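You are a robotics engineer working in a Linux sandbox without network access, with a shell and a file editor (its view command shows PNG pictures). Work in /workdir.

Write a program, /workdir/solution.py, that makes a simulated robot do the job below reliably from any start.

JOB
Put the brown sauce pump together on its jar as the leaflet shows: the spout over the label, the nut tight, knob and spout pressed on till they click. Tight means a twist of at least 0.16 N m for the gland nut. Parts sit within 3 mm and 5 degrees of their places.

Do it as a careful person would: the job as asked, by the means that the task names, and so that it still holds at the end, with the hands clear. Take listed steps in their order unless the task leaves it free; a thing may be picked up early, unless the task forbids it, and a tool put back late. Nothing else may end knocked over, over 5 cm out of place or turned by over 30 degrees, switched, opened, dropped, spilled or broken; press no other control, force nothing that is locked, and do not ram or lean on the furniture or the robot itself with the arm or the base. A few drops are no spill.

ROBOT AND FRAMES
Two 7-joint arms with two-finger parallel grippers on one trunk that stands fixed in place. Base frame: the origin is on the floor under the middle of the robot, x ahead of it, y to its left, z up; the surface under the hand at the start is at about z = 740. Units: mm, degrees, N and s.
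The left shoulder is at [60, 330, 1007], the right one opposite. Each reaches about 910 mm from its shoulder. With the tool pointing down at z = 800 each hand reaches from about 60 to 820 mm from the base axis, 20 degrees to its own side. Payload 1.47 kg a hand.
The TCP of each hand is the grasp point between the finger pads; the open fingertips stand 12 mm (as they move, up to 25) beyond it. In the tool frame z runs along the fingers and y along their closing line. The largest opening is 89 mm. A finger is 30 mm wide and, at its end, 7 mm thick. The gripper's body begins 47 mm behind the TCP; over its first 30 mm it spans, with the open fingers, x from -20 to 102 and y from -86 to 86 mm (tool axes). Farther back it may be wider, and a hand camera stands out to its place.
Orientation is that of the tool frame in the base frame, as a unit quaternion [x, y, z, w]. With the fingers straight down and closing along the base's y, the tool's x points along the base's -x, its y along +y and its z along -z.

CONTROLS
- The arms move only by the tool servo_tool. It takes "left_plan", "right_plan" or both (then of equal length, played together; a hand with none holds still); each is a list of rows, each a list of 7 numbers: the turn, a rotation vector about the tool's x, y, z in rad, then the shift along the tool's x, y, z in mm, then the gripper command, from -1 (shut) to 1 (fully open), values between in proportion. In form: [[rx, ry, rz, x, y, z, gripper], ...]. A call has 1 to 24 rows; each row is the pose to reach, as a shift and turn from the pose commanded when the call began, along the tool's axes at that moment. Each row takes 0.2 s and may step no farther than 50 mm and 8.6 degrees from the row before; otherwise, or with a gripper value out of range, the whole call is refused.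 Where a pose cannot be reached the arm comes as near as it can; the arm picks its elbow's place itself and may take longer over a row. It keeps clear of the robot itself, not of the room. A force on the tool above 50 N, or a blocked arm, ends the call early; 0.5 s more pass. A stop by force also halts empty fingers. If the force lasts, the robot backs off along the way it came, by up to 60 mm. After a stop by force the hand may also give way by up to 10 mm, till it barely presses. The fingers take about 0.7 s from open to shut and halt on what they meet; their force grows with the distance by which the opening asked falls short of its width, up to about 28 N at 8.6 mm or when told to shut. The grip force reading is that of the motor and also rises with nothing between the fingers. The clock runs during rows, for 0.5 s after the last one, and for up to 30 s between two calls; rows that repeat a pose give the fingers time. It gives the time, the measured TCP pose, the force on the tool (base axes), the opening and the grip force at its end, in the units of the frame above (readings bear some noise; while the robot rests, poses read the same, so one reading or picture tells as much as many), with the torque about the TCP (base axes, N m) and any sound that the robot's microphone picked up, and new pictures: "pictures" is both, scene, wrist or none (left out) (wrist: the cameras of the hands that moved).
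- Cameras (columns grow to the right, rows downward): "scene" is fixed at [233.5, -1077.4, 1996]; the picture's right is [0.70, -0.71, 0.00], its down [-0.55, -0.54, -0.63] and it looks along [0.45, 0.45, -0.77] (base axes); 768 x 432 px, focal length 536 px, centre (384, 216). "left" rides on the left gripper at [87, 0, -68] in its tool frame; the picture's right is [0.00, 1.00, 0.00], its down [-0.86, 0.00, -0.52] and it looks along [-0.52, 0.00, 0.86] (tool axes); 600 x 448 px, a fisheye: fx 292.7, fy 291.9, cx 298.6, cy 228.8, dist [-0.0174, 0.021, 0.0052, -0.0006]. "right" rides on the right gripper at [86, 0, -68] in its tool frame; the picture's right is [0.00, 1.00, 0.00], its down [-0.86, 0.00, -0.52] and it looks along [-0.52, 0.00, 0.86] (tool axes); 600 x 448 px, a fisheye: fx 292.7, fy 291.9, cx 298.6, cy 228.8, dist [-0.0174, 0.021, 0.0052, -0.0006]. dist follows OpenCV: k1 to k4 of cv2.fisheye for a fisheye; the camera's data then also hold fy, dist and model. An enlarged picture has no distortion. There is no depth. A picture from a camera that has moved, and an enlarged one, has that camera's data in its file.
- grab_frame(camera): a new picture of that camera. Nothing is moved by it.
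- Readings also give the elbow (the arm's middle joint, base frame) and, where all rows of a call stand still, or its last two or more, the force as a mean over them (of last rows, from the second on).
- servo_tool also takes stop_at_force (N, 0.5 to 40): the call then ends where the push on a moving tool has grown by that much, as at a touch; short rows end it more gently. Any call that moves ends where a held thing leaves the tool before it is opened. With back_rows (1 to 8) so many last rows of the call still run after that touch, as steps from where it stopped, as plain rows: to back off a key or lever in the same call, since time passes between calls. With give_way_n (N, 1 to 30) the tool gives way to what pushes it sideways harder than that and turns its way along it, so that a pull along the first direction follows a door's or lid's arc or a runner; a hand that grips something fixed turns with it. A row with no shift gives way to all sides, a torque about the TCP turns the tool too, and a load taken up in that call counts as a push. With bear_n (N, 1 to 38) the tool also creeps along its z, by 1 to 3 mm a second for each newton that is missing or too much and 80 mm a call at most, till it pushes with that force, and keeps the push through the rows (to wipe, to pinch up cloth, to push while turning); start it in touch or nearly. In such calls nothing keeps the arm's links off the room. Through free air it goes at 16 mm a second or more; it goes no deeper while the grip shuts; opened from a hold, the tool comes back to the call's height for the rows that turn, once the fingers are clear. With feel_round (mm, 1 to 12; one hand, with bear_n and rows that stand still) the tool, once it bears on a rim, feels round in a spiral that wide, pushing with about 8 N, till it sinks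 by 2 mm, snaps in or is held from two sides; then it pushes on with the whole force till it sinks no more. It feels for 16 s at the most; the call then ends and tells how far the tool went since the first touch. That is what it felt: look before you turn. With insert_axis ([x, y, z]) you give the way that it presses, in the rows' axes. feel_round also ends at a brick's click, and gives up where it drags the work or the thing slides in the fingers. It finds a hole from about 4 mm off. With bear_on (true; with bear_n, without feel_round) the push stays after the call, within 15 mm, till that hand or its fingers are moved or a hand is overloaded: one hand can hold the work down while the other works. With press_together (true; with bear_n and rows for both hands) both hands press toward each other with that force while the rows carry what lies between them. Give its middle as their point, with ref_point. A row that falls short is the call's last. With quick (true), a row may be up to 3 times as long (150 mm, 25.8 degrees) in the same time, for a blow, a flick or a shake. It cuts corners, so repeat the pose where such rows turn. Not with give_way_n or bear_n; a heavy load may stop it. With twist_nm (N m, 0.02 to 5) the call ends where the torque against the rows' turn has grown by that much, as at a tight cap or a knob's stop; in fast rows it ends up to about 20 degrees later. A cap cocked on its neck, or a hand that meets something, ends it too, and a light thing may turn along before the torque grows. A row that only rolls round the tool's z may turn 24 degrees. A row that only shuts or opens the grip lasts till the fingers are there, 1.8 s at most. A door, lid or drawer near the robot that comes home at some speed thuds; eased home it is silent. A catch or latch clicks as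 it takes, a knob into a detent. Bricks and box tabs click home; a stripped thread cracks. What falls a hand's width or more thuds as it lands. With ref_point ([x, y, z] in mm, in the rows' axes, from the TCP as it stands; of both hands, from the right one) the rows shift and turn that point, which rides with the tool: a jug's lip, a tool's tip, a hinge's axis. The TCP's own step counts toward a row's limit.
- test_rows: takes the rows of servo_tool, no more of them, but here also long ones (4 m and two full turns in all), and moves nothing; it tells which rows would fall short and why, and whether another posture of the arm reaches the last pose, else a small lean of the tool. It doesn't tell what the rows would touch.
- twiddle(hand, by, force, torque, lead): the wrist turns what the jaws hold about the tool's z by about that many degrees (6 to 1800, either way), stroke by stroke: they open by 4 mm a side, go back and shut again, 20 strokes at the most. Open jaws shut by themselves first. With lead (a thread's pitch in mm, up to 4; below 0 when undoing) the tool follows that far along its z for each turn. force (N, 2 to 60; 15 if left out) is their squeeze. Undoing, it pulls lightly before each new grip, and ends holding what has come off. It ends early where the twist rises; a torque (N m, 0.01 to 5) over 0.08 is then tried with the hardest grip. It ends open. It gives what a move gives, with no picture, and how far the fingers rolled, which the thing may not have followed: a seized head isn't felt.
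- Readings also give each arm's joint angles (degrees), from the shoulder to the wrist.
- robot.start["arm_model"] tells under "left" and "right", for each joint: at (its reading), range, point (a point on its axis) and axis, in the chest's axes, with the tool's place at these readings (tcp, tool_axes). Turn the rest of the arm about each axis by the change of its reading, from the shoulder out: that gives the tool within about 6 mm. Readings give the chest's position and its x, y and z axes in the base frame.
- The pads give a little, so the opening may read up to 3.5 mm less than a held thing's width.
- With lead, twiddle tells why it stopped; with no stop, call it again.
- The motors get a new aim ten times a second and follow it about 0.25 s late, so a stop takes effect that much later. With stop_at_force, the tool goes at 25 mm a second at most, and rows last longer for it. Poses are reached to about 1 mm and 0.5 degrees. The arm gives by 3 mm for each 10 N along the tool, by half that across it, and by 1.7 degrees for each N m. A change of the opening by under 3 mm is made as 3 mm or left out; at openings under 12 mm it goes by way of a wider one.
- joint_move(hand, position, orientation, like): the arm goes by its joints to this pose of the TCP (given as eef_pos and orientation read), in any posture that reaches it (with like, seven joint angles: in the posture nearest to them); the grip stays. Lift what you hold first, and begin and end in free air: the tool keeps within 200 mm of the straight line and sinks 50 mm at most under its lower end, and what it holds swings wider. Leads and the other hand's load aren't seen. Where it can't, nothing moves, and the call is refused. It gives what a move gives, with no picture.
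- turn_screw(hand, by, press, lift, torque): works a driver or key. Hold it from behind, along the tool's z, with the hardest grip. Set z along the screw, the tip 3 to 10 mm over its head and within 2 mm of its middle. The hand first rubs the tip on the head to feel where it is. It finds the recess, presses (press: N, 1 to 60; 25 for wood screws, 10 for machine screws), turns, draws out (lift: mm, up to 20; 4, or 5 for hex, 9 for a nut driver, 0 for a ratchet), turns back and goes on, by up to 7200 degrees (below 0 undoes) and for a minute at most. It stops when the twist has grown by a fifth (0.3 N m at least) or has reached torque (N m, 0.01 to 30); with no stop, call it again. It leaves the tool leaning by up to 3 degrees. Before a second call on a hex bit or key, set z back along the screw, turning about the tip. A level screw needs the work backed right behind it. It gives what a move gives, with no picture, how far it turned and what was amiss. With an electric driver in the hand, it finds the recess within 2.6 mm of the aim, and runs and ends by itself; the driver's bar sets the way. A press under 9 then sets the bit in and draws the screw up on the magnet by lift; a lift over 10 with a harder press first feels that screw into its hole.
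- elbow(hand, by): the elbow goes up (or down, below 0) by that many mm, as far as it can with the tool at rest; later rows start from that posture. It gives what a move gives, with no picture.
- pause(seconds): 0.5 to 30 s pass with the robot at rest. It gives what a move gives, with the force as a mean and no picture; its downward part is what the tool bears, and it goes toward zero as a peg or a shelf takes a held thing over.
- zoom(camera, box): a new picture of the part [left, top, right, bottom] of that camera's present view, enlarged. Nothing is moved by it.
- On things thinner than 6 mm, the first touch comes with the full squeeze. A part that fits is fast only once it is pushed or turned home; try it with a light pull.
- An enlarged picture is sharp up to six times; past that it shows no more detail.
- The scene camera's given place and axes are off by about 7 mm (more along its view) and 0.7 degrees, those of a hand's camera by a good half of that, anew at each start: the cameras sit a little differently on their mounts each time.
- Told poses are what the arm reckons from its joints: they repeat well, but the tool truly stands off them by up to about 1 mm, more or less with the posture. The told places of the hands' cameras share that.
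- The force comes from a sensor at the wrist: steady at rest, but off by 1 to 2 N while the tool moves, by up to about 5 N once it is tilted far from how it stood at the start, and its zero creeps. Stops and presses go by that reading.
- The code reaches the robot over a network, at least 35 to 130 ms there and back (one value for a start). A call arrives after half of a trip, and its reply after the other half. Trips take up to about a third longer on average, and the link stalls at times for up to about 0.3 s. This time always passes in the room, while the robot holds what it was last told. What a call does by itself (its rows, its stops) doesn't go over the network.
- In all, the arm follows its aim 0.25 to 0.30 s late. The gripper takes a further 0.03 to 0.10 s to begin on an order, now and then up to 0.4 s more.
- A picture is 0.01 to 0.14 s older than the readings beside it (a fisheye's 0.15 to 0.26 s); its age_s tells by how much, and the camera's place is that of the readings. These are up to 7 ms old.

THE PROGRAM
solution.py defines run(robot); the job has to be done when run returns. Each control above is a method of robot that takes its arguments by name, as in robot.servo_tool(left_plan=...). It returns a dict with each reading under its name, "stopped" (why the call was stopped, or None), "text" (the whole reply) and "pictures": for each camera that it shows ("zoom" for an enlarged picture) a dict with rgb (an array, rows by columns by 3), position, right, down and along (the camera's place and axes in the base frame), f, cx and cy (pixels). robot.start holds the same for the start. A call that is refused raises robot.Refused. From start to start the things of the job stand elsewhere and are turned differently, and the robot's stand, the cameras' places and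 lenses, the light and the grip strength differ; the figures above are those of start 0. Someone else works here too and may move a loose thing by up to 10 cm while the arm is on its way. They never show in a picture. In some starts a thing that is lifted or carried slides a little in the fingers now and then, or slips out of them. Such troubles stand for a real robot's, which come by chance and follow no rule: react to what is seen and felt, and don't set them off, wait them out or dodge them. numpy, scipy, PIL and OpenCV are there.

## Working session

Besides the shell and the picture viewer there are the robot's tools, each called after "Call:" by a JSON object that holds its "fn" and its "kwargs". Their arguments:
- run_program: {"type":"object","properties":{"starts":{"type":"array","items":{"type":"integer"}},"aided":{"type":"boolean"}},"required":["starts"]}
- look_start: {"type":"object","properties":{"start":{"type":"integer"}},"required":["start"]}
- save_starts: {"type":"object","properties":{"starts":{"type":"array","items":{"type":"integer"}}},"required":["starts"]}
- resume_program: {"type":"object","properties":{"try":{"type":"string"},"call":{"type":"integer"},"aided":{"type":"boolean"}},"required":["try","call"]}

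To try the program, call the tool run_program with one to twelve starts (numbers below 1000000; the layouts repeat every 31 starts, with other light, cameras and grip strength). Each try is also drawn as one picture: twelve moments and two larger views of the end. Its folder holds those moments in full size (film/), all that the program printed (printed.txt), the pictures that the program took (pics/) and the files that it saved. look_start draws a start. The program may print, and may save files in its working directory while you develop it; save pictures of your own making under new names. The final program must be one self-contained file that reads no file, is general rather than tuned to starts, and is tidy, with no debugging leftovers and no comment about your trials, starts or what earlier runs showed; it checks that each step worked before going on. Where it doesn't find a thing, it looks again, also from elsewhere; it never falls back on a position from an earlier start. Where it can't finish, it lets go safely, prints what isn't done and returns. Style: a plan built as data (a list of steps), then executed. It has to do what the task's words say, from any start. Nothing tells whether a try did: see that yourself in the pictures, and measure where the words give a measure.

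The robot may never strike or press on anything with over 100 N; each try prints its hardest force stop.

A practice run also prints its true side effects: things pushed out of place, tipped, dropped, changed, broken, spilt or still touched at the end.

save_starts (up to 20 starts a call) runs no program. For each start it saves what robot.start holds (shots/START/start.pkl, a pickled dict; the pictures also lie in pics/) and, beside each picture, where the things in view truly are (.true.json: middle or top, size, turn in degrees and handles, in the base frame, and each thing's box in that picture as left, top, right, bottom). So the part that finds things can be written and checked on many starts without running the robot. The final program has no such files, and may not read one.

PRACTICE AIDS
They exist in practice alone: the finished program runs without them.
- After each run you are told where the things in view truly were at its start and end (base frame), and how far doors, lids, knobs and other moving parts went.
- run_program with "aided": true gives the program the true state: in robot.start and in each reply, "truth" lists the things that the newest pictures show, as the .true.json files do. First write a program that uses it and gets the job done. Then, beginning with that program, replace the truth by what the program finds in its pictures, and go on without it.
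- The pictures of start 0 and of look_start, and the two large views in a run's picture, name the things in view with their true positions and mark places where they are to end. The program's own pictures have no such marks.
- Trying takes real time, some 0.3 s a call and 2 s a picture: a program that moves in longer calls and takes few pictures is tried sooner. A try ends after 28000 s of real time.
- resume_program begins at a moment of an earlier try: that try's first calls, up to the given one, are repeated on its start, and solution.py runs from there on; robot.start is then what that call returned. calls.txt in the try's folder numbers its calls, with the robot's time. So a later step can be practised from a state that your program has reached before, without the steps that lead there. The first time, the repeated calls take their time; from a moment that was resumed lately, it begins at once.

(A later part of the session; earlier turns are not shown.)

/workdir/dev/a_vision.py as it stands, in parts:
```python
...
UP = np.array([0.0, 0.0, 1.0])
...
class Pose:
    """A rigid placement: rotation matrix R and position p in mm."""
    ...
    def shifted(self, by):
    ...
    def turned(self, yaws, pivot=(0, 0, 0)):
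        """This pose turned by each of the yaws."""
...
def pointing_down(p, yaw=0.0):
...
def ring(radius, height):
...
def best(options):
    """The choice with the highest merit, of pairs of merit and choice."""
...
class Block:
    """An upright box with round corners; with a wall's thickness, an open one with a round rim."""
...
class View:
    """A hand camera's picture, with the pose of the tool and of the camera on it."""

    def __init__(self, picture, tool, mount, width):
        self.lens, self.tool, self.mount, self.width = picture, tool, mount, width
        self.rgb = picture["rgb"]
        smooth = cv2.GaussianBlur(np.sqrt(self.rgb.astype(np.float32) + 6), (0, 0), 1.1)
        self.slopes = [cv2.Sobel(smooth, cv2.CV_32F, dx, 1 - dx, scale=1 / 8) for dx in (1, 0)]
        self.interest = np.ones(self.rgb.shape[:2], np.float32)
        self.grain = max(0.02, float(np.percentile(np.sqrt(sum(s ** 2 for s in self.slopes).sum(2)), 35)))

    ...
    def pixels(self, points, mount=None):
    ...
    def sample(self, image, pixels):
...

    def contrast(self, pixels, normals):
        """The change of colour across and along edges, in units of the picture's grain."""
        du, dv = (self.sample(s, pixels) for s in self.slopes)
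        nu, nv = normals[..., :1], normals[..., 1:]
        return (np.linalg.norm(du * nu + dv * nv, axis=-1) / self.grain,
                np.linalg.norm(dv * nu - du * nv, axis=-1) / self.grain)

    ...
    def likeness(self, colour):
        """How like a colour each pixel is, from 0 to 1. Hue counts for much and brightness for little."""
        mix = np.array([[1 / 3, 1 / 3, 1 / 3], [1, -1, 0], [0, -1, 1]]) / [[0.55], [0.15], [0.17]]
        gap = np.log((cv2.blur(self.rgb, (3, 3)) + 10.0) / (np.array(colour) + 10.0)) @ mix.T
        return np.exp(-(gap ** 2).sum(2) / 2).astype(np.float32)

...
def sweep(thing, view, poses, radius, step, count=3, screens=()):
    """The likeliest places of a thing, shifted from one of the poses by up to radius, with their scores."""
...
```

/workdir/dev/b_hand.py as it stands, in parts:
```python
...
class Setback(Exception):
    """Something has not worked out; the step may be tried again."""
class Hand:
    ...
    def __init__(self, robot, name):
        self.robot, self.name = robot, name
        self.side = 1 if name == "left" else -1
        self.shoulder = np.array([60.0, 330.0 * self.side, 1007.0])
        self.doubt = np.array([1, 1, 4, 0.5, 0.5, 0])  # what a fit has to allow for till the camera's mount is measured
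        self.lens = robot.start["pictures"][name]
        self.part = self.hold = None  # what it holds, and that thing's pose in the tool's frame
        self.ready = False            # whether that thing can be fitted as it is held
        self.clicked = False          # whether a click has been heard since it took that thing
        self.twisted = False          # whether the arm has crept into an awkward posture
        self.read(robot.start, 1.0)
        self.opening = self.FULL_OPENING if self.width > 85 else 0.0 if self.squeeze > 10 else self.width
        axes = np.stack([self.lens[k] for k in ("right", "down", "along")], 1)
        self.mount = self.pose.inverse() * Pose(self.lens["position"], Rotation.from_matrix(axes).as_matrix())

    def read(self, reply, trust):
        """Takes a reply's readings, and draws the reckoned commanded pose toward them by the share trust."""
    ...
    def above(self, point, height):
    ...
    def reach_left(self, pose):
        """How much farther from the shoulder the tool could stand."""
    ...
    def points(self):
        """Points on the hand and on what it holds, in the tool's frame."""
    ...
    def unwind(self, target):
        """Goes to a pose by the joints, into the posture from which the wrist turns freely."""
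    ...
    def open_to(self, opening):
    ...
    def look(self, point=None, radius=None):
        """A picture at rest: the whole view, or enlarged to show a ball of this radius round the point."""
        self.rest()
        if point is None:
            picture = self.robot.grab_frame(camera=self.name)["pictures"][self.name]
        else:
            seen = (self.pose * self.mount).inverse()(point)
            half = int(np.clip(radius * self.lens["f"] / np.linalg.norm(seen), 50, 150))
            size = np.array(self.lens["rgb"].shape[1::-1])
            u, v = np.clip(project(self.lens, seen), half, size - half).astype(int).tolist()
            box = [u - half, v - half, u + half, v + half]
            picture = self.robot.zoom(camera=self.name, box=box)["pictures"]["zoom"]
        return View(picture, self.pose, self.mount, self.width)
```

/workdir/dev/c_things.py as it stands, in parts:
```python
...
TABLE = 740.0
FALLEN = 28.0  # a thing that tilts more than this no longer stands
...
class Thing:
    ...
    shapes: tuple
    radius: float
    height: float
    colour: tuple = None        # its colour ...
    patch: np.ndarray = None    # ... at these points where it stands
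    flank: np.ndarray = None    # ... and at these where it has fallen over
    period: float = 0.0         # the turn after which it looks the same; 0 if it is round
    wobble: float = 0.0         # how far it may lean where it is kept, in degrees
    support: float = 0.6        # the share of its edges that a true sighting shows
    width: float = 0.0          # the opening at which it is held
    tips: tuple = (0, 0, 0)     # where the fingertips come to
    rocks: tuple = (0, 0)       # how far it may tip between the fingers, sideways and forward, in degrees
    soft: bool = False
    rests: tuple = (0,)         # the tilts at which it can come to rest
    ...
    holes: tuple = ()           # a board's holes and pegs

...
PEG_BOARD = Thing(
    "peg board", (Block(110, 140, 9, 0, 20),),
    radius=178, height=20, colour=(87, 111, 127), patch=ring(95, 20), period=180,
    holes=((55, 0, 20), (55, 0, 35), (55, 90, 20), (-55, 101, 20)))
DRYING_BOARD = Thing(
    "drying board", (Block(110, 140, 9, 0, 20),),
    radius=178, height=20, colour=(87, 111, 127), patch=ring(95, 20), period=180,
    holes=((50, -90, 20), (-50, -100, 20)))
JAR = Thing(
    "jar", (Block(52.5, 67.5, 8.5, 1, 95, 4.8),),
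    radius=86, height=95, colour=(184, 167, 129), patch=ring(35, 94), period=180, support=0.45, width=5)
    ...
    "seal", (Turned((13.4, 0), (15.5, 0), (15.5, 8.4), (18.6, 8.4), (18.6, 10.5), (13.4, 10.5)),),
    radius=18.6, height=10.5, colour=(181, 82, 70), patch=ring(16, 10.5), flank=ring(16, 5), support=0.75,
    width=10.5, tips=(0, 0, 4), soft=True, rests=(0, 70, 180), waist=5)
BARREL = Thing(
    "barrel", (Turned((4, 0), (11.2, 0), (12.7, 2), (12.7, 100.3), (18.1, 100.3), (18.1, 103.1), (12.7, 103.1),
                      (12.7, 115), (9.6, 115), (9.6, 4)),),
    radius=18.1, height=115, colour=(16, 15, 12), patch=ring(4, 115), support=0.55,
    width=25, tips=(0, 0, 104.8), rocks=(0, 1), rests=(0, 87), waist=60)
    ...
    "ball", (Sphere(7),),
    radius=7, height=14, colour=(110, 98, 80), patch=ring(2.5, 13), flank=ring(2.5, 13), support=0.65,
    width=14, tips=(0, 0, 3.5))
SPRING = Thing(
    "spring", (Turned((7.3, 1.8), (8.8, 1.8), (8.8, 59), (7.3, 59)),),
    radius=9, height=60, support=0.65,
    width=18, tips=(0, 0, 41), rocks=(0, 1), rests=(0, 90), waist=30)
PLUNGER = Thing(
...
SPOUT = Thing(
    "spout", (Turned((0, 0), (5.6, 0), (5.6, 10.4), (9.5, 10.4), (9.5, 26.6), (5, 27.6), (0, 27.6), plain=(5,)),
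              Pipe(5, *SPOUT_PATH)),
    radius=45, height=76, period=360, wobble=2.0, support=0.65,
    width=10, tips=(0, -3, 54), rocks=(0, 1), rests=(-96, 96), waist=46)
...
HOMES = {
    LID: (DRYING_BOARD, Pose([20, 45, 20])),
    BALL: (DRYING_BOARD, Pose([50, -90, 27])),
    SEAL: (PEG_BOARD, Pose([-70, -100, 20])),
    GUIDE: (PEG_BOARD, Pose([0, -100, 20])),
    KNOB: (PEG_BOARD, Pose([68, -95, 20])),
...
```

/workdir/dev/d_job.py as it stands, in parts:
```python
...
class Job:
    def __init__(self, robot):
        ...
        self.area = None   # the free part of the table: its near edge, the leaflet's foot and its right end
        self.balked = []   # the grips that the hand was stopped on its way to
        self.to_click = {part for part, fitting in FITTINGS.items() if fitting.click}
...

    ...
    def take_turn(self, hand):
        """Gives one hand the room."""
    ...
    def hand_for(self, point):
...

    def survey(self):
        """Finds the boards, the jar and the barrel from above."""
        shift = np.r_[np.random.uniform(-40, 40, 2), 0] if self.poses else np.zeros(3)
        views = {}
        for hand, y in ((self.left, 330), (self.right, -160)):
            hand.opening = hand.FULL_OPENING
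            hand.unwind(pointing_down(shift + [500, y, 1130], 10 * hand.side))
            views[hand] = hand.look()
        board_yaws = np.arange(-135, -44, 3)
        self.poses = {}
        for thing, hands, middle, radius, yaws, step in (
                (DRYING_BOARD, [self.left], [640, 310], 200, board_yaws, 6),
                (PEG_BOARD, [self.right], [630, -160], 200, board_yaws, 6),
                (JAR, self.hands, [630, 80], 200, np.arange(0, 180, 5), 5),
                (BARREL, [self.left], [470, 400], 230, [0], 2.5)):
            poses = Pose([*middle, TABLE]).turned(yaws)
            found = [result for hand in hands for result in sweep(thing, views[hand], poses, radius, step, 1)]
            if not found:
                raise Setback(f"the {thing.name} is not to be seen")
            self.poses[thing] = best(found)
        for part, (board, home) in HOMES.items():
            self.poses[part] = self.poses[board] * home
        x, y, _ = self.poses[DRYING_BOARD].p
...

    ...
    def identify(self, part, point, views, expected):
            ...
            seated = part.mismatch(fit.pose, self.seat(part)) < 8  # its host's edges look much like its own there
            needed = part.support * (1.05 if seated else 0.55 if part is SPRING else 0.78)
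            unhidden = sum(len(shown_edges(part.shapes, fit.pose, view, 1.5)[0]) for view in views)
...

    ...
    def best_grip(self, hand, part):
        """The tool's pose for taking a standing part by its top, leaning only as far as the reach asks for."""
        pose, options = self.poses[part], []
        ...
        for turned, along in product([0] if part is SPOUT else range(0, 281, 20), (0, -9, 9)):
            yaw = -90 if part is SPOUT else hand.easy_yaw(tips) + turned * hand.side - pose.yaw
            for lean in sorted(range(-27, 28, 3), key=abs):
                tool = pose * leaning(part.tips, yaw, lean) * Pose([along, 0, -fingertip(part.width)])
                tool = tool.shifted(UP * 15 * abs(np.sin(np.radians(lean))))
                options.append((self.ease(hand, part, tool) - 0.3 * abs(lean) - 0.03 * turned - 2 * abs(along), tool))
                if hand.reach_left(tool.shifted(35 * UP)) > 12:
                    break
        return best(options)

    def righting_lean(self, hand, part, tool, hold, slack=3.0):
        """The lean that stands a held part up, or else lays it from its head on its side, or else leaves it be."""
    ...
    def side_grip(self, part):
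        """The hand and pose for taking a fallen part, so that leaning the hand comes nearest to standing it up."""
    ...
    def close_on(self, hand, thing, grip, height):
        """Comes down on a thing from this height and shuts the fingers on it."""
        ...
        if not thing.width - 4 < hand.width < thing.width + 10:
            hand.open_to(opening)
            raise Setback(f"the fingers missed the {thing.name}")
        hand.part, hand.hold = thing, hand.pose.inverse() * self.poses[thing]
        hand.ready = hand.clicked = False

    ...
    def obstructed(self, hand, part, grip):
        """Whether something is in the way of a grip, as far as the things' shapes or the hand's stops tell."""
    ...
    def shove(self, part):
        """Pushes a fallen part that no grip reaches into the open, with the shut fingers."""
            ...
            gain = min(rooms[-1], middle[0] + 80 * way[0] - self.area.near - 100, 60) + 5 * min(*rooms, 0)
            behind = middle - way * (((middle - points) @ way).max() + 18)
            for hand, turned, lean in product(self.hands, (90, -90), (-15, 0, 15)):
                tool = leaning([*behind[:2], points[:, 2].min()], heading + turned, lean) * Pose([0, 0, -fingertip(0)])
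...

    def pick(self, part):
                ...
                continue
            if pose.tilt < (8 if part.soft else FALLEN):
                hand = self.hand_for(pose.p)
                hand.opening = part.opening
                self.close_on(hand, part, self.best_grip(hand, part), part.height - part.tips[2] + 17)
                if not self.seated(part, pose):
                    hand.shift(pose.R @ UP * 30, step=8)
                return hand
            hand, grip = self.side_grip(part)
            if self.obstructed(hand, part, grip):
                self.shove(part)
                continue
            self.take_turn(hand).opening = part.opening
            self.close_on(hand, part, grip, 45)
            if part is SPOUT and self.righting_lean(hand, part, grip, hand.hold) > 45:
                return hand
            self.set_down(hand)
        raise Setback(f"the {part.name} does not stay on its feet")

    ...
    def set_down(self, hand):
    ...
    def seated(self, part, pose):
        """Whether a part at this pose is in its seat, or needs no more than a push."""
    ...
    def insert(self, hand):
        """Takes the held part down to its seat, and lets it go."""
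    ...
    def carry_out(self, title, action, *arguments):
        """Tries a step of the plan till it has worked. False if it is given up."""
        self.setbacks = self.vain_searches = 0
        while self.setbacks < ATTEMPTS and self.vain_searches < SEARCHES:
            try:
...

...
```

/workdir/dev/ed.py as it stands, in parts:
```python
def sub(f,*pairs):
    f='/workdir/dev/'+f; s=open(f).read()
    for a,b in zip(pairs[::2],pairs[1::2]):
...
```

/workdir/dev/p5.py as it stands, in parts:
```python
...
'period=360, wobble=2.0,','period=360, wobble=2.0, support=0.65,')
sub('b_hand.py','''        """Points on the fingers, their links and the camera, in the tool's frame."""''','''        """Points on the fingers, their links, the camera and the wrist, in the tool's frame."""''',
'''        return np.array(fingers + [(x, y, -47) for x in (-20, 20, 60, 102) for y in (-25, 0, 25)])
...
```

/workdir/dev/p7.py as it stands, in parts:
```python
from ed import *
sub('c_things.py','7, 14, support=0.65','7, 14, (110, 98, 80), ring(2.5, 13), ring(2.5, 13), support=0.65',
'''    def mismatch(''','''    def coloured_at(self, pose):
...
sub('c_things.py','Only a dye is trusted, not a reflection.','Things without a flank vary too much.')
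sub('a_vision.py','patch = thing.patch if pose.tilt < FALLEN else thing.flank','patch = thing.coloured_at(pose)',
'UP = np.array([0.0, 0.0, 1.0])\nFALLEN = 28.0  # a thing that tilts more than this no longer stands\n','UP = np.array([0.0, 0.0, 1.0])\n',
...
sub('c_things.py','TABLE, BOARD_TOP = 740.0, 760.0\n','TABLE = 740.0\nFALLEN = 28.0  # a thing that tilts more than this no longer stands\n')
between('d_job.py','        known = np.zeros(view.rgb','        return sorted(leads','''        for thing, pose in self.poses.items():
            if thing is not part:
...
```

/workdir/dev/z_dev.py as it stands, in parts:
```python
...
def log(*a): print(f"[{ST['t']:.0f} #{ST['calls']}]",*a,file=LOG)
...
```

```bash
cd /workdir; grep -v "sweep\|open_to" runs/062_start138/log.txt | grep -n "DROPPED\|examine\|side_grip\|obstr\|shove\|touch\|SETB\|WORLD" | cut -c1-190 | sed -n 4,34p; echo; grep -v "sweep\|open_to" runs/062_start140/log.txt | grep "DROPPED\|examine\|obstr\|shove\|touch\|SETB\|WORLD" | tail -52 | head -36| cut -c1-170; echo;  grep -A6 "examine v61" runs/062_start159/log.txt | cut -c1-200
```

```text
34:[145 #96]   WORLD lid [655.0, 430.0] z[760.0, 788.0] yaw -90.0 tilt 0 -> [501.0, 330.0] z[738.0, 796.0] yaw -96.0 tilt 13
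41:[195 #124]    examine v14 lid at [504. 332. 754.] -> OK [501.4 329.8 766.7] tilt 13 sup 0.85 n 1915 TRUE [501.0, 330.0, 767.0] tilt 13 9s
49:[245 #154]   WORLD lid [501.0, 330.0] z[738.0, 796.0] yaw -96.0 tilt 13 -> [374.0, 154.0] z[827.0, 855.0] yaw -91.0 tilt 0
55:[282 #177] !! DROPPED seal [439.5 105.3 861. ]
56:[284 #178] !! SETBACK the seal has slipped out of the fingers
57:[284 #179]   WORLD seal [487.0, 50.0] z[760.0, 771.0] yaw -107.0 tilt 0 -> [449.0, 99.0] z[730.0, 783.0] yaw -83.0 tilt 74
67:[339 #215]    examine v25 seal at [450.  99. 756.] -> OK [449.3  98.6 756.3] tilt 74 sup 0.76 n 843 TRUE [449.0, 99.0, 757.0] tilt 74 9s
68:[339 #215]    side_grip left yaw 172 hold [-7.   0.  27.4] lean -21 -> 53
69:[339 #215]    obstructed True ease -42
70:[362 #219]      . touch [461.5, 112.6, 769.8] F [1.1, -0.8, 0.2] 
71:[364 #220]    shove seal -> [449.3  98.6 756.3] balked 1
76:[399 #244]    examine v29 seal at [450.  98. 756.] -> none [426.7  80.2 758. ] tilt 176 sup 0.48 n 1085 TRUE [426.0, 81.0, 751.0] tilt 22 26s
78:[444 #259]    examine v31 seal at [427.  80. 745.] -> OK [426.4  80.9 750.2] tilt 22 sup 0.93 n 760 TRUE [426.0, 81.0, 751.0] tilt 22 11s
79:[444 #259]    side_grip left yaw 240 hold [11.   0.  27.4] lean 28 -> 6
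80:[444 #259]    obstructed True ease -644
81:[470 #263]      . touch [459.6, 93.3, 787.4] F [-0.1, -0.1, 0.3] 
82:[472 #264]    shove seal -> [426.4  80.9 750.2] balked 2
88:[509 #289]    examine v35 seal at [425.  80. 750.] -> OK [426.7  81.  750.2] tilt 22 sup 0.90 n 761 TRUE [426.0, 81.0, 751.0] tilt 22 19s
89:[509 #289]    side_grip left yaw 241 hold [11.  -0.  27.4] lean 28 -> 6
90:[509 #289]    obstructed True ease -645
91:[548 #294]      . touch [462.1, 83.7, 787.6] F [-0.3, 0.1, 0.5] 
92:[550 #295]    shove seal -> [426.7  81.  750.2] balked 3
97:[591 #320]    examine v39 seal at [427.  81. 750.] -> OK [426.5  81.1 750.2] tilt 22 sup 0.91 n 747 TRUE [426.0, 81.0, 751.0] tilt 22 19s
98:[591 #320]    side_grip left yaw 238 hold [11.   0.  27.4] lean 28 -> 6
99:[591 #320]    obstructed True ease -662
100:[619 #323]      . touch [461.5, 84.2, 787.3] F [-0.4, 0.5, 1.3] 
101:[621 #324]    shove seal -> [426.5  81.1 750.2] balked 4
106:[653 #347]    examine v43 seal at [426.  81. 750.] -> OK [426.7  81.  750.2] tilt 23 sup 0.92 n 766 TRUE [426.0, 81.0, 751.0] tilt 22 19s
107:[653 #347]    side_grip left yaw 239 hold [11.  -0.  27.4] lean 28 -> 5
108:[653 #347]    obstructed True ease -656
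109:[682 #350]      . touch [461.2, 83.6, 787.5] F [-0.2, 0.5, 1.1] 

[3535 #1422]    shove spout -> [421.2  -3.1 748.4] balked 3
[3597 #1450]    examine v189 spout at [412.   8. 748.] -> OK [412.    8.4 748.4] tilt 96 sup 0.70 n 853 TRUE [411.0, 8.0, 748.0] tilt 96 27s
[3597 #1450]    obstructed True ease -781
[3648 #1456]    shove spout -> [334.7 -12.3 748.4] balked 3
[3706 #1483]    examine v194 spout at [405.   6. 748.] -> OK [403.5   4.8 748.4] tilt 96 sup 0.74 n 947 TRUE [403.0, 4.0, 748.0] tilt 96 40s
[3706 #1483]    obstructed True ease -780
[3757 #1489]    shove spout -> [326.3 -15.9 748.4] balked 3
[3826 #1519]    examine v199 spout at [397.   1. 748.] -> OK [396.2   1.4 748. ] tilt 97 sup 0.75 n 1007 TRUE [395.0, 1.0, 748.0] tilt 96 28s
[3826 #1519]    obstructed True ease -790
[3878 #1525]    shove spout -> [318.9 -19.3 748. ] balked 3
[3936 #1552]    examine v204 spout at [392.   1. 748.] -> OK [393.2   1.4 748.4] tilt 96 sup 0.77 n 997 TRUE [392.0, 1.0, 748.0] tilt 96 28s
[3936 #1552]    obstructed True ease -783
[3987 #1558]    shove spout -> [316.  -19.3 748.4] balked 3
[3987 #1558] !! SETBACK the spout does not stay on its feet
[3987 #1559]   WORLD spout [379.0, 0.0] z[735.0, 762.0] yaw -179.0 tilt 96 -> [390.0, 1.0] z[735.0, 762.0] yaw -180.0 tilt 96
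[4057 #1590]    examine v209 spout at [390.   1. 748.] -> OK [390.7   0.9 748.4] tilt 96 sup 0.71 n 998 TRUE [390.0, 1.0, 748.0] tilt 96 29s
[4057 #1590]    obstructed True ease -784
[4109 #1596]    shove spout -> [313.4 -19.9 748.4] balked 3
[4167 #1623]    examine v214 spout at [390.   1. 748.] -> OK [388.6   0.5 748.4] tilt 96 sup 0.73 n 996 TRUE [388.0, 0.0, 748.0] tilt 96 29s
[4167 #1623]    obstructed True ease -779
[4220 #1629]    shove spout -> [311.3 -20.2 748.4] balked 3
[4280 #1657]    examine v219 spout at [383.  -0. 748.] -> OK [381.9  -0.2 747.4] tilt 97 sup 0.76 n 1009 TRUE [381.0, 0.0, 748.0] tilt 96 25s
[4280 #1657]    obstructed True ease -725
[4329 #1663]    shove spout -> [304.6 -20.9 747.4] balked 3
[4397 #1693]    examine v224 spout at [374.  -2. 748.] -> OK [374.2   0.  748.4] tilt 96 sup 0.73 n 1000 TRUE [373.0, 0.0, 748.0] tilt 96 31s
[4397 #1693]    obstructed True ease -711
[4451 #1699]    shove spout -> [296.9 -20.7 748.4] balked 3
[4516 #1728]    examine v229 spout at [366.  -1. 748.] -> OK [366.   -0.8 748.4] tilt 96 sup 0.71 n 998 TRUE [365.0, -1.0, 748.0] tilt 96 29s
[4516 #1728]    obstructed True ease -703
[4566 #1734]    shove spout -> [288.8 -21.5 748.4] balked 3
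[4634 #1764]    examine v234 spout at [357.  -3. 748.] -> OK [358.3  -1.3 748.4] tilt 96 sup 0.75 n 998 TRUE [357.0, -2.0, 748.0] tilt 96 29s
[4634 #1764]    obstructed True ease -707
[4693 #1771]    shove spout -> [435.6 -22.  748.4] balked 3
[4764 #1801]    examine v239 spout at [430. -17. 748.] -> OK [429.8 -17.7 748.5] tilt 96 sup 0.73 n 1007 TRUE [429.0, -18.0, 748.0] tilt 96 28s
[4764 #1801]    obstructed True ease -193
[4800 #1803]      . touch [492.1, -8.2, 787.5] F [3.2, 2.5, 1.8] 

[766 #487]    examine v61 plunger at [ 619. -168.  810.] -> OK [ 604.6 -153.3  836.7] tilt 0 sup 0.69 n 834 TRUE [605.0, -153.0, 849.0] tilt 0 10s
[784 #497]    open_to 0 -> w 9.9 sq 27.9 p [ 604.6 -153.7  902.6] F [ 0.7 -0.3 -0.2]
[784 #497]    close_on right plunger w 9.9 yaw -40 lean 0 reach 132 err [-0.  -0.3  0.1] F [ 0.7 -0.3 -0.2]
[786 #498]      . servo_tool {} p [604.9, -153.4, 932.1] F [0.8, -0.1, -0.6] Tz -0.04 w 0.0 | stopped in row 4 (right hand): the held thing left the tool; the commanded pose is now the measured one []
[786 #498] !! SETBACK the plunger has slipped out of the fingers
[790 #501] == stand the plunger on the spring
[797 #505]    sweep drying board 120 0.7s [('0.66', [661.0, 252.0, 740.0], -90)] TRUE [660.0, 250.0] z[740.0, 768.0] yaw -90.0 tilt 0
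```

```bash
cd /workdir; cat dev/ed.py; cat > /tmp/ed1.py <<'E'
import sys; sys.path.insert(0,'/workdir/dev')
from ed import *
A,B,C,D=['/workdir/dev/'+f for f in('a_vision.py','b_hand.py','c_things.py','d_job.py')]
sub(A,'''    def __init__(self, picture, tool, mount, width):
        self.lens, self.tool, self.mount, self.width = picture, tool, mount, width
''','''    def __init__(self, picture, tool, mount, width, cast=1.0):
        self.lens, self.tool, self.mount, self.width, self.cast = picture, tool, mount, width, cast
''','''    def contrast(self''','''    def cast_on(self, points, colour):
        """The camera's colour cast, as a gain for each channel, from points of a known colour."""
        gains = np.median(self.sample(self.rgb, self.pixels(points)) + 1.0, 0) / colour
        return np.clip(gains / np.cbrt(gains.prod()), 0.7, 1.4)

    def contrast(self''','''np.log((cv2.blur(self.rgb, (3, 3)) + 10.0) /''','''np.log((cv2.blur(self.rgb, (3, 3)) / self.cast + 10.0) /''')
sub(B,'''        self.lens = robot.start["pictures"][name]
''','''        self.lens, self.cast = robot.start["pictures"][name], 1.0
''','''View(picture, self.pose, self.mount, self.width)''','''View(picture, self.pose, self.mount, self.width, self.cast)''')
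sub(C,'''    support: float = 0.6        # the share of its edges that a true sighting shows
''','''    support: float = 0.6        # the share of its edges that a true sighting shows ...
    glimpse: float = 0.52       # ... and the share that is enough where it has fallen
''','''    "peg board", (Block(110, 140, 9, 0, 20),),
    radius=178, height=20, colour=(87, 111, 127),''','''    "peg board", (Block(110, 140, 9, 0, 20),),
    radius=178, height=20, colour=(92, 117, 134),''','''    "drying board", (Block(110, 140, 9, 0, 20),),
    radius=178, height=20, colour=(87, 111, 127),''','''    "drying board", (Block(110, 140, 9, 0, 20),),
    radius=178, height=20, colour=(92, 117, 136),''',
'''colour=(181, 82, 70), patch=ring(16, 10.5), flank=ring(16, 5), support=0.75,
    width=10.5,''','''colour=(165, 66, 50), patch=ring(16, 10.5), flank=ring(16, 5), support=0.75,
    glimpse=0.58, width=10.5,''',
'''support=0.65,
    width=14,''','''support=0.65,
    glimpse=0.6, width=14,''',
'''    radius=9, height=60, support=0.65,
    width=18,''','''    radius=9, height=60, support=0.65,
    glimpse=0.36, width=18,''',
'''support=0.75,
    width=25.6,''','''support=0.75,
    glimpse=0.7, width=25.6,''',
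'''support=0.75,
    width=37.8,''','''support=0.75,
    glimpse=0.66, width=37.8,''')
sub(D,'''part.support * (1.05 if seated else 0.55 if part is SPRING else 0.78)''','''1.05 * part.support if seated else part.glimpse''')
s=open(D).read()
i=s.index('    def survey(self):'); j=s.index('        for part, (board, home) in HOMES.items():\n            self.poses[part]')
s=s[:i]+'''    def survey(self):
        """Finds the boards, the jar and the barrel from above. The boards tell each camera's colour cast."""
        shift = np.r_[np.random.uniform(-40, 40, 2), 0] if self.poses else np.zeros(3)
        self.poses, views = {}, []

        def spot(thing, views, middle, radius, yaws, step):
            poses = Pose([*middle, TABLE]).turned(yaws)
            found = [result for view in views for result in sweep(thing, view, poses, radius, step, 1)]
            if not found:
                raise Setback(f"the {thing.name} is not to be seen")
            self.poses[thing] = best(found)

        for hand, board, y in ((self.left, DRYING_BOARD, 320), (self.right, PEG_BOARD, -160)):
            hand.opening = hand.FULL_OPENING
            hand.unwind(pointing_down(shift + [500, y, 1130], 10 * hand.side))
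            views.append(hand.look())
            spot(board, views[-1:], [635, y], 200, range(-135, -44, 3), 6)
            face = self.poses[board](np.vstack([ring(radius, board.height) for radius in (40, 70, 85, 100)]))
            hand.cast = views[-1].cast = views[-1].cast_on(face, board.colour)
        spot(JAR, views, [630, 80], 200, range(0, 180, 5), 5)
        spot(BARREL, views[:1], [470, 400], 230, [0], 2.5)
'''+s[j:]
open(D,'w').write(s)
sub(D,'''        """The tool's pose for taking a standing part by its top, leaning only as far as the reach asks for."""''',
'''        """The tool's pose for taking a standing part by its top, leaning only as far as reach and room ask for."""''',
'''- pose.yaw
            for lean in sorted(range(-27, 28, 3), key=abs):''','''- pose.yaw
            cost = 0.03 * turned + 2 * abs(along)
            for lean in sorted(range(-27, 28, 3), key=abs):''',
'''- 0.3 * abs(lean) - 0.03 * turned - 2 * abs(along), tool))
                if hand.reach_left(tool.shifted(35 * UP)) > 12:
                    break
''','''- 0.3 * abs(lean) - cost, tool))
                if hand.reach_left(tool.shifted(35 * UP)) > 12:
                    cost += 5
''',
'''            hand.open_to(opening)
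            raise Setback(f"the fingers missed''','''            hand.open_to(opening)
            self.balked.append(grip)
            raise Setback(f"the fingers missed''',
'''# the grips that the hand was stopped on its way to''','''# the grips that have failed in the present step''',
'''        self.setbacks = self.vain_searches = 0
        while''','''        self.setbacks, self.vain_searches, self.balked = 0, 0, []
        while''',
'''            behind = middle - way * (((middle - points) @ way).max() + 18)
''','''            lane = points[np.abs((points - middle) @ np.cross(UP, way)) < 19]
            behind = middle - way * (((middle - lane) @ way).max() + 18)
''',
'''            if pose.tilt < (8 if part.soft else FALLEN):
                hand = self.hand_for(pose.p)
                hand.opening = part.opening
                self.close_on(hand, part, self.best_grip(hand, part), part.height - part.tips[2] + 17)
                if not self.seated(part, pose):
                    hand.shift(pose.R @ UP * 30, step=8)
                return hand
            hand, grip = self.side_grip(part)
            if self.obstructed(hand, part, grip):
                self.shove(part)
                continue
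            self.take_turn(hand).opening = part.opening
            self.close_on(hand, part, grip, 45)
            if part is SPOUT and self.righting_lean(hand, part, grip, hand.hold) > 45:
                return hand
            self.set_down(hand)
''','''            stands = pose.tilt < FALLEN
            hand, grip = self.top_grip(part) if stands else self.side_grip(part)
            if self.obstructed(hand, part, grip) and (not stands or pose([0, 0, part.height])[2] < TABLE + 45):
                self.shove(part)
                continue
            self.take_turn(hand).opening = part.opening
            self.close_on(hand, part, grip, part.height - part.tips[2] + 17 if stands else 45)
            if stands and not self.seated(part, pose):
                hand.shift(pose.R @ UP * 30, step=8)
            if self.fit_to_go_in(hand, pose):
                return hand
            self.set_down(hand)
''')
E
grep -n "best_grip" dev/*.py | cut -c1-150
```

```text
def sub(f,*pairs):
    f='/workdir/dev/'+f; s=open(f).read()
    for a,b in zip(pairs[::2],pairs[1::2]):
        assert s.count(a)==1,(s.count(a),a); s=s.replace(a,b)
    open(f,'w').write(s)
def between(f,a,b,new):
    f='/workdir/dev/'+f; s=open(f).read(); assert s.count(a)==1,(s.count(a),a)
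    i=s.index(a); j=s.index(b,i); open(f,'w').write(s[:i]+new+s[j:])
dev/d_job.py:473:    def best_grip(self, hand, part):
dev/d_job.py:598:                self.close_on(hand, part, self.best_grip(hand, part), part.height - part.tips[2] + 17)
dev/e21.py:17:            s.close_on(hand,part,s.best_grip(hand,part),part.height-part.tips[2]+17); hand.shift(30*UP)
dev/p5.py:269:between('d_job.py','    def best_grip(','    def see_host(','''    def ease(self, hand, part, tool):
dev/p5.py:277:    def best_grip(self, hand, part):
dev/p5.py:339:                self.close_on(hand, part, self.best_grip(hand, part), part.height - part.tips[2] + 17)
```

```bash
cd /workdir; python3 - <<'E'
s=open('/tmp/ed1.py').read()
s=s.replace("A,B,C,D=['/workdir/dev/'+f for f in('a_vision.py','b_hand.py','c_things.py','d_job.py')]","A,B,C,D='a_vision.py','b_hand.py','c_things.py','d_job.py'")
s=s.replace("open(D)","open('/workdir/dev/'+D)").replace("open(D,'w')","open('/workdir/dev/'+D,'w')")
s=s.replace("""            if self.obstructed(hand, part, grip) and (not stands or pose([0, 0, part.height])[2] < TABLE + 45):""","""            if self.obstructed(hand, part, grip) and (not stands or pose(part.middle)[2] < TABLE + 22):""")
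s=s.replace("""            if self.fit_to_go_in(hand, pose):
                return hand
""","""            if pose.tilt < (8 if part.soft else FALLEN):
                return hand
            if part is SPOUT and self.righting_lean(hand, part, grip, hand.hold) > 45:
                return hand
""")
s+='''
sub(D,"def best_grip(self, hand, part):","def top_grip(self, part):",
"""The tool's pose for taking a standing part by its top, leaning only as far as reach and room ask for.""","""The hand and pose for taking a standing part by its top, leaning only as far as reach and room ask for.""",
"""        tips = pose(part.tips)
""","""        hand, tips = self.hand_for(pose.p), pose(part.tips)
""","""                    cost += 5
        return best(options)""","""                    cost += 5
        return hand, best(options)""")
'''
open('/tmp/ed1.py','w').write(s)
E
python3 /tmp/ed1.py && python3 dev/mk.py final && awk 'length>120' solution.py; sed -i 's/views\[-1:\], \[635, y\]/views[-1:], [635, y]/' dev/d_job.py; cat dev/e19.py; (timeout 500 python3 dev/q13.py '062_start155/x030*.pkl' '062_start157/x039*.pkl' '062_start139/x060*.pkl')
```

```text
DROPS={}
_play=Hand.play
def play(s,poses,**o):
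    if not DROPS:
        rng=np.random.default_rng(int(s.robot.start['pictures']['scene']['rgb'].sum())+SALT); DROPS['x']=0
        for t in ALL[1:11]:
            d=rng.uniform(25,430); u=rng.uniform()
            if u<SHARE.get(KEY[t.name],SHARE.get('*',0)): DROPS[t.name]=d
        log('DROPS',DROPS)
    n=s.part.name if s.part else None
    if n in DROPS and not o:
        for i,(a,b) in enumerate(zip([s.aim]+poses,poses)):
            DROPS[n]-=np.linalg.norm(a.p-b.p)
            if DROPS[n]<0:
                del DROPS[n]; k=max(0,i-10)
                if k: _play(s,poses[:k])
                steps=[s.aim.inverse()*p for p in poses[k:i+3]]; g=2*(s.part.opening)/89-1
                rows=[[*Rotation.from_matrix(q.R).as_rotvec().tolist(),*q.p.tolist(),-1 if j+k<i else g] for j,q in enumerate(steps)]
                s.read(s.robot.servo_tool(**{s.name+'_plan':rows}),1.0); s.opening=s.part.opening; _play(s,[s.aim]); s.opening=0
                log('!! DROPPED',n,(s.pose*s.hold).p); return _play(s,[s.aim])
    return _play(s,poses,**o)
Hand.play=play
062_start155/x030_seal at [470. -87. 765.] -> [466.6 -85.2 765.2] tilt 0 TRUE ([467.0, -86.0, 765.0], 0) 14s 
062_start157/x039_seal at [ 474. -110.  757.] -> [ 474.2 -109.   756.3] tilt 70 TRUE ([474.0, -109.0, 756.0], 71) 16s 
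```

```bash
cd /workdir; rm -rf dev_bak9; cp -r dev dev_bak9; python3 dev/mk.py attempts=5 keep=0 tail=e19.py; printf "\nSALT=11; SEARCHES=1; SHARE={'*':.25,'spout':.4,'lid':.3}\n" >> solution.py
```

```text
(no output)
```

Call:
{"fn": "run_program", "kwargs": {"starts": [155,157,139,138,140,160], "aided": true}}

```text
start 155: the program ran to its end; ended at 1510 s after 838 calls; force stops 0; side effects: none; picture: runs/063_start155/film.png
truly, at the start (base frame, mm): brown sauce jar middle [571.0, 136.0, 787.0], turned 135.0 degrees; sauce pump lid middle [647.0, 371.0, 774.0], turned -92.0 degrees; barrel seal middle [467.0, -86.0, 765.0], turned -76.0 degrees; pump barrel middle [448.0, 404.0, 797.0], turned 165.0 degrees; valve ball middle [511.0, 345.0, 774.0], turned -92.0 degrees; pump spring middle [594.0, -183.0, 790.0], turned -76.0 degrees; pump plunger middle [682.0, -162.0, 795.0], turned -76.0 degrees; rod guide middle [484.0, -154.0, 768.0], turned -76.0 degrees; gland nut middle [545.0, -87.0, 780.0], turned -76.0 degrees; plunger knob middle [505.0, -219.0, 774.0], turned -76.0 degrees; pump spout middle [630.0, -61.0, 784.0], turned -76.0 degrees; blue peg board middle [581.0, -130.0, 761.0], turned -76.0 degrees
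truly, at the end (base frame, mm): brown sauce jar middle [396.0, 55.0, 787.0], turned -90.0 degrees; sauce pump lid middle [396.0, 56.0, 841.0], turned -90.0 degrees; pump plunger middle [418.0, 56.0, 873.0], turned -76.0 degrees; rod guide middle [418.0, 57.0, 874.0], turned 158.0 degrees; gland nut middle [418.0, 56.0, 867.0], turned 45.0 degrees; plunger knob middle [418.0, 56.0, 925.0], turned -76.0 degrees; pump spout middle [325.0, 56.0, 878.0], turned -91.0 degrees; blue drying board middle [602.0, 392.0, 754.0], turned -92.0 degrees
stand the jar ready: the fingers missed the jar
lay the lid on the jar: the lid has slipped out of the fingers
put the seal in the neck: the seal does not sit in its place
slide the guide down the rod: the rod guide has slipped out of the fingers
The pump is put together.

start 157: the program ran to its end; ended at 1495 s after 727 calls; force stops 0; side effects: none; picture: runs/063_start157/film.png
truly, at the start (base frame, mm): brown sauce jar middle [648.0, 131.0, 787.0], turned 171.0 degrees; sauce pump lid middle [674.0, 333.0, 774.0], turned -91.0 degrees; barrel seal middle [521.0, -121.0, 765.0], turned -87.0 degrees; pump barrel middle [502.0, 480.0, 797.0], turned 62.0 degrees; valve ball middle [538.0, 306.0, 774.0], turned -91.0 degrees; pump spring middle [628.0, -241.0, 790.0], turned -87.0 degrees; pump plunger middle [718.0, -236.0, 795.0], turned -87.0 degrees; rod guide middle [525.0, -191.0, 768.0], turned -87.0 degrees; gland nut middle [597.0, -137.0, 780.0], turned -87.0 degrees; plunger knob middle [534.0, -259.0, 774.0], turned -87.0 degrees; pump spout middle [685.0, -127.0, 784.0], turned -87.0 degrees; blue peg board middle [625.0, -186.0, 761.0], turned -87.0 degrees
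truly, at the end (base frame, mm): brown sauce jar middle [395.0, 35.0, 787.0], turned -90.0 degrees; sauce pump lid middle [396.0, 35.0, 841.0], turned -91.0 degrees; gland nut middle [418.0, 35.0, 867.0], turned -88.0 degrees; plunger knob middle [419.0, 35.0, 925.0], turned -87.0 degrees; pump spout middle [349.0, -15.0, 748.0], turned -84.0 degrees; blue drying board middle [629.0, 354.0, 754.0], turned -91.0 degrees; blue peg board middle [625.0, -186.0, 761.0], turned -87.0 degrees
lay the lid on the jar: the fingers missed the lid
press the spout in: the spout has slipped out of the fingers
press the spout in: the spout is not to be seen
Not done: press the spout in; take the hands away

start 139: the program ran to its end; ended at 1917 s after 1280 calls; force stops 0; side effects: none; picture: runs/063_start139/film.png
truly, at the start (base frame, mm): brown sauce jar middle [678.0, 33.0, 787.0], turned 9.0 degrees; sauce pump lid middle [720.0, 316.0, 774.0], turned -75.0 degrees; barrel seal middle [591.0, -148.0, 765.0], turned -91.0 degrees; pump barrel middle [540.0, 416.0, 797.0], turned 77.0 degrees; valve ball middle [598.0, 252.0, 774.0], turned -75.0 degrees; pump spring middle [688.0, -275.0, 790.0], turned -91.0 degrees; pump plunger middle [778.0, -277.0, 795.0], turned -91.0 degrees; rod guide middle [589.0, -218.0, 768.0], turned -91.0 degrees; gland nut middle [665.0, -170.0, 780.0], turned -91.0 degrees; plunger knob middle [592.0, -286.0, 774.0], turned -91.0 degrees; pump spout middle [754.0, -167.0, 784.0], turned -91.0 degrees; blue peg board middle [689.0, -220.0, 761.0], turned -91.0 degrees; blue drying board middle [672.0, 323.0, 754.0], turned -75.0 degrees
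truly, at the end (base frame, mm): brown sauce jar middle [394.0, 35.0, 787.0], turned -90.0 degrees; sauce pump lid middle [395.0, 35.0, 841.0], turned -90.0 degrees; pump plunger middle [418.0, 35.0, 873.0], turned -62.0 degrees; gland nut middle [417.0, 35.0, 867.0], turned -90.0 degrees; plunger knob middle [178.0, -107.0, 62.0], turned -133.0 degrees; pump spout middle [754.0, -167.0, 784.0], turned -91.0 degrees; blue drying board middle [672.0, 323.0, 754.0], turned -75.0 degrees
lay the lid on the jar: the lid has slipped out of the fingers
drop the ball in the barrel: the ball has slipped out of the fingers
stand the plunger on the spring: the plunger has slipped out of the fingers
slide the guide down the rod: the rod guide has slipped out of the fingers
slide the guide down the rod: the rod guide does not go in
press the knob on: the knob has slipped out of the fingers
press the knob on: the knob is not to be seen
Not done: press the knob on; press the spout in; take the hands away

start 138: the program ran to its end; ended at 1218 s after 730 calls; force stops 0; side effects: none; picture: runs/063_start138/film.png
truly, at the start (base frame, mm): brown sauce jar middle [606.0, 210.0, 787.0], turned -149.0 degrees; sauce pump lid middle [655.0, 430.0, 774.0], turned -90.0 degrees; barrel seal middle [487.0, 50.0, 765.0], turned -107.0 degrees; pump barrel middle [396.0, 417.0, 797.0], turned 114.0 degrees; valve ball middle [520.0, 400.0, 774.0], turned -90.0 degrees; pump spring middle [547.0, -99.0, 790.0], turned -107.0 degrees; pump plunger middle [633.0, -125.0, 795.0], turned -107.0 degrees; rod guide middle [467.0, -17.0, 768.0], turned -107.0 degrees; gland nut middle [553.0, 9.0, 780.0], turned -107.0 degrees; plunger knob middle [452.0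, -83.0, 774.0], turned -107.0 degrees; pump spout middle [639.0, -12.0, 784.0], turned -107.0 degrees; blue drying board middle [610.0, 450.0, 754.0], turned -90.0 degrees; blue peg board middle [563.0, -46.0, 761.0], turned -107.0 degrees
truly, at the end (base frame, mm): brown sauce jar middle [374.0, 155.0, 787.0], turned -90.0 degrees; sauce pump lid middle [374.0, 155.0, 841.0], turned -90.0 degrees; barrel seal middle [396.0, 154.0, 852.0], turned 114.0 degrees; pump barrel middle [396.0, 154.0, 815.0], turned 96.0 degrees; pump plunger middle [397.0, 155.0, 873.0], turned -97.0 degrees; rod guide middle [396.0, 155.0, 874.0], turned -45.0 degrees; gland nut middle [396.0, 155.0, 867.0], turned -101.0 degrees; plunger knob middle [397.0, 155.0, 925.0], turned -106.0 degrees; pump spout middle [302.0, 154.0, 878.0], turned -89.0 degrees; blue drying board middle [610.0, 450.0, 754.0], turned -90.0 degrees
lay the lid on the jar: the lid has slipped out of the fingers
put the seal in the neck: the seal has slipped out of the fingers
stand the plunger on the spring: the plunger has slipped out of the fingers
slide the guide down the rod: the rod guide has slipped out of the fingers
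The pump is put together.

start 140: the program ran to its end; ended at 1049 s after 603 calls; force stops 0; side effects: pump knob on the floor; picture: runs/063_start140/film.png
truly, at the start (base frame, mm): brown sauce jar middle [596.0, 142.0, 787.0], turned 10.0 degrees; sauce pump lid middle [655.0, 380.0, 774.0], turned -90.0 degrees; barrel seal middle [476.0, -30.0, 765.0], turned -88.0 degrees; pump barrel middle [381.0, 375.0, 797.0], turned -153.0 degrees; valve ball middle [520.0, 350.0, 774.0], turned -90.0 degrees; pump spring middle [580.0, -151.0, 790.0], turned -88.0 degrees; pump plunger middle [670.0, -148.0, 795.0], turned -88.0 degrees; rod guide middle [478.0, -100.0, 768.0], turned -88.0 degrees; gland nut middle [551.0, -47.0, 780.0], turned -88.0 degrees; plunger knob middle [485.0, -168.0, 774.0], turned -88.0 degrees; pump spout middle [640.0, -39.0, 784.0], turned -88.0 degrees; blue peg board middle [578.0, -96.0, 761.0], turned -88.0 degrees
truly, at the end (base frame, mm): brown sauce jar middle [374.0, 106.0, 787.0], turned -92.0 degrees; sauce pump lid middle [375.0, 107.0, 841.0], turned -92.0 degrees; pump plunger middle [397.0, 108.0, 873.0], turned -92.0 degrees; gland nut middle [397.0, 107.0, 867.0], turned -90.0 degrees; plunger knob middle [-210.0, -1011.0, 19.0], turned -161.0 degrees; pump spout middle [640.0, -39.0, 784.0], turned -88.0 degrees; blue drying board middle [610.0, 400.0, 754.0], turned -90.0 degrees
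put the seal in the neck: the seal has slipped out of the fingers
press the knob on: the knob has slipped out of the fingers
press the knob on: the knob is not to be seen
Not done: press the knob on; press the spout in; take the hands away

start 160: the program ran to its end; ended at 1819 s after 944 calls; force stops 0; side effects: pump spout is still touched; picture: runs/063_start160/film.png
truly, at the start (base frame, mm): brown sauce jar middle [649.0, -72.0, 787.0], turned 88.0 degrees; sauce pump lid middle [717.0, 170.0, 774.0], turned -71.0 degrees; barrel seal middle [564.0, -215.0, 765.0], turned -84.0 degrees; pump barrel middle [502.0, 249.0, 797.0], turned -52.0 degrees; valve ball middle [598.0, 99.0, 774.0], turned -71.0 degrees; pump spring middle [677.0, -328.0, 790.0], turned -84.0 degrees; pump plunger middle [766.0, -319.0, 795.0], turned -84.0 degrees; rod guide middle [571.0, -285.0, 768.0], turned -84.0 degrees; gland nut middle [641.0, -227.0, 780.0], turned -84.0 degrees; plunger knob middle [584.0, -352.0, 774.0], turned -84.0 degrees; pump spout middle [728.0, -212.0, 784.0], turned -84.0 degrees; blue peg board middle [671.0, -274.0, 761.0], turned -84.0 degrees; blue drying board middle [668.0, 175.0, 754.0], turned -71.0 degrees
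truly, at the end (base frame, mm): brown sauce jar middle [395.0, 36.0, 787.0], turned -90.0 degrees; sauce pump lid middle [395.0, 36.0, 841.0], turned -90.0 degrees; gland nut middle [417.0, 36.0, 867.0], turned -62.0 degrees; plunger knob middle [416.0, 36.0, 925.0], turned -66.0 degrees; pump spout middle [159.0, -87.0, 707.0], turned -85.0 degrees; blue peg board middle [671.0, -274.0, 761.0], turned -84.0 degrees
lay the lid on the jar: the lid has slipped out of the fingers
hang the barrel in the seal: the barrel has slipped out of the fingers
set the nut on the neck: the gland nut has slipped out of the fingers
press the knob on: the fingers missed the knob
press the spout in: the spout has slipped out of the fingers
press the spout in: the spout is not to be seen
Not done: press the spout in; take the hands away
```

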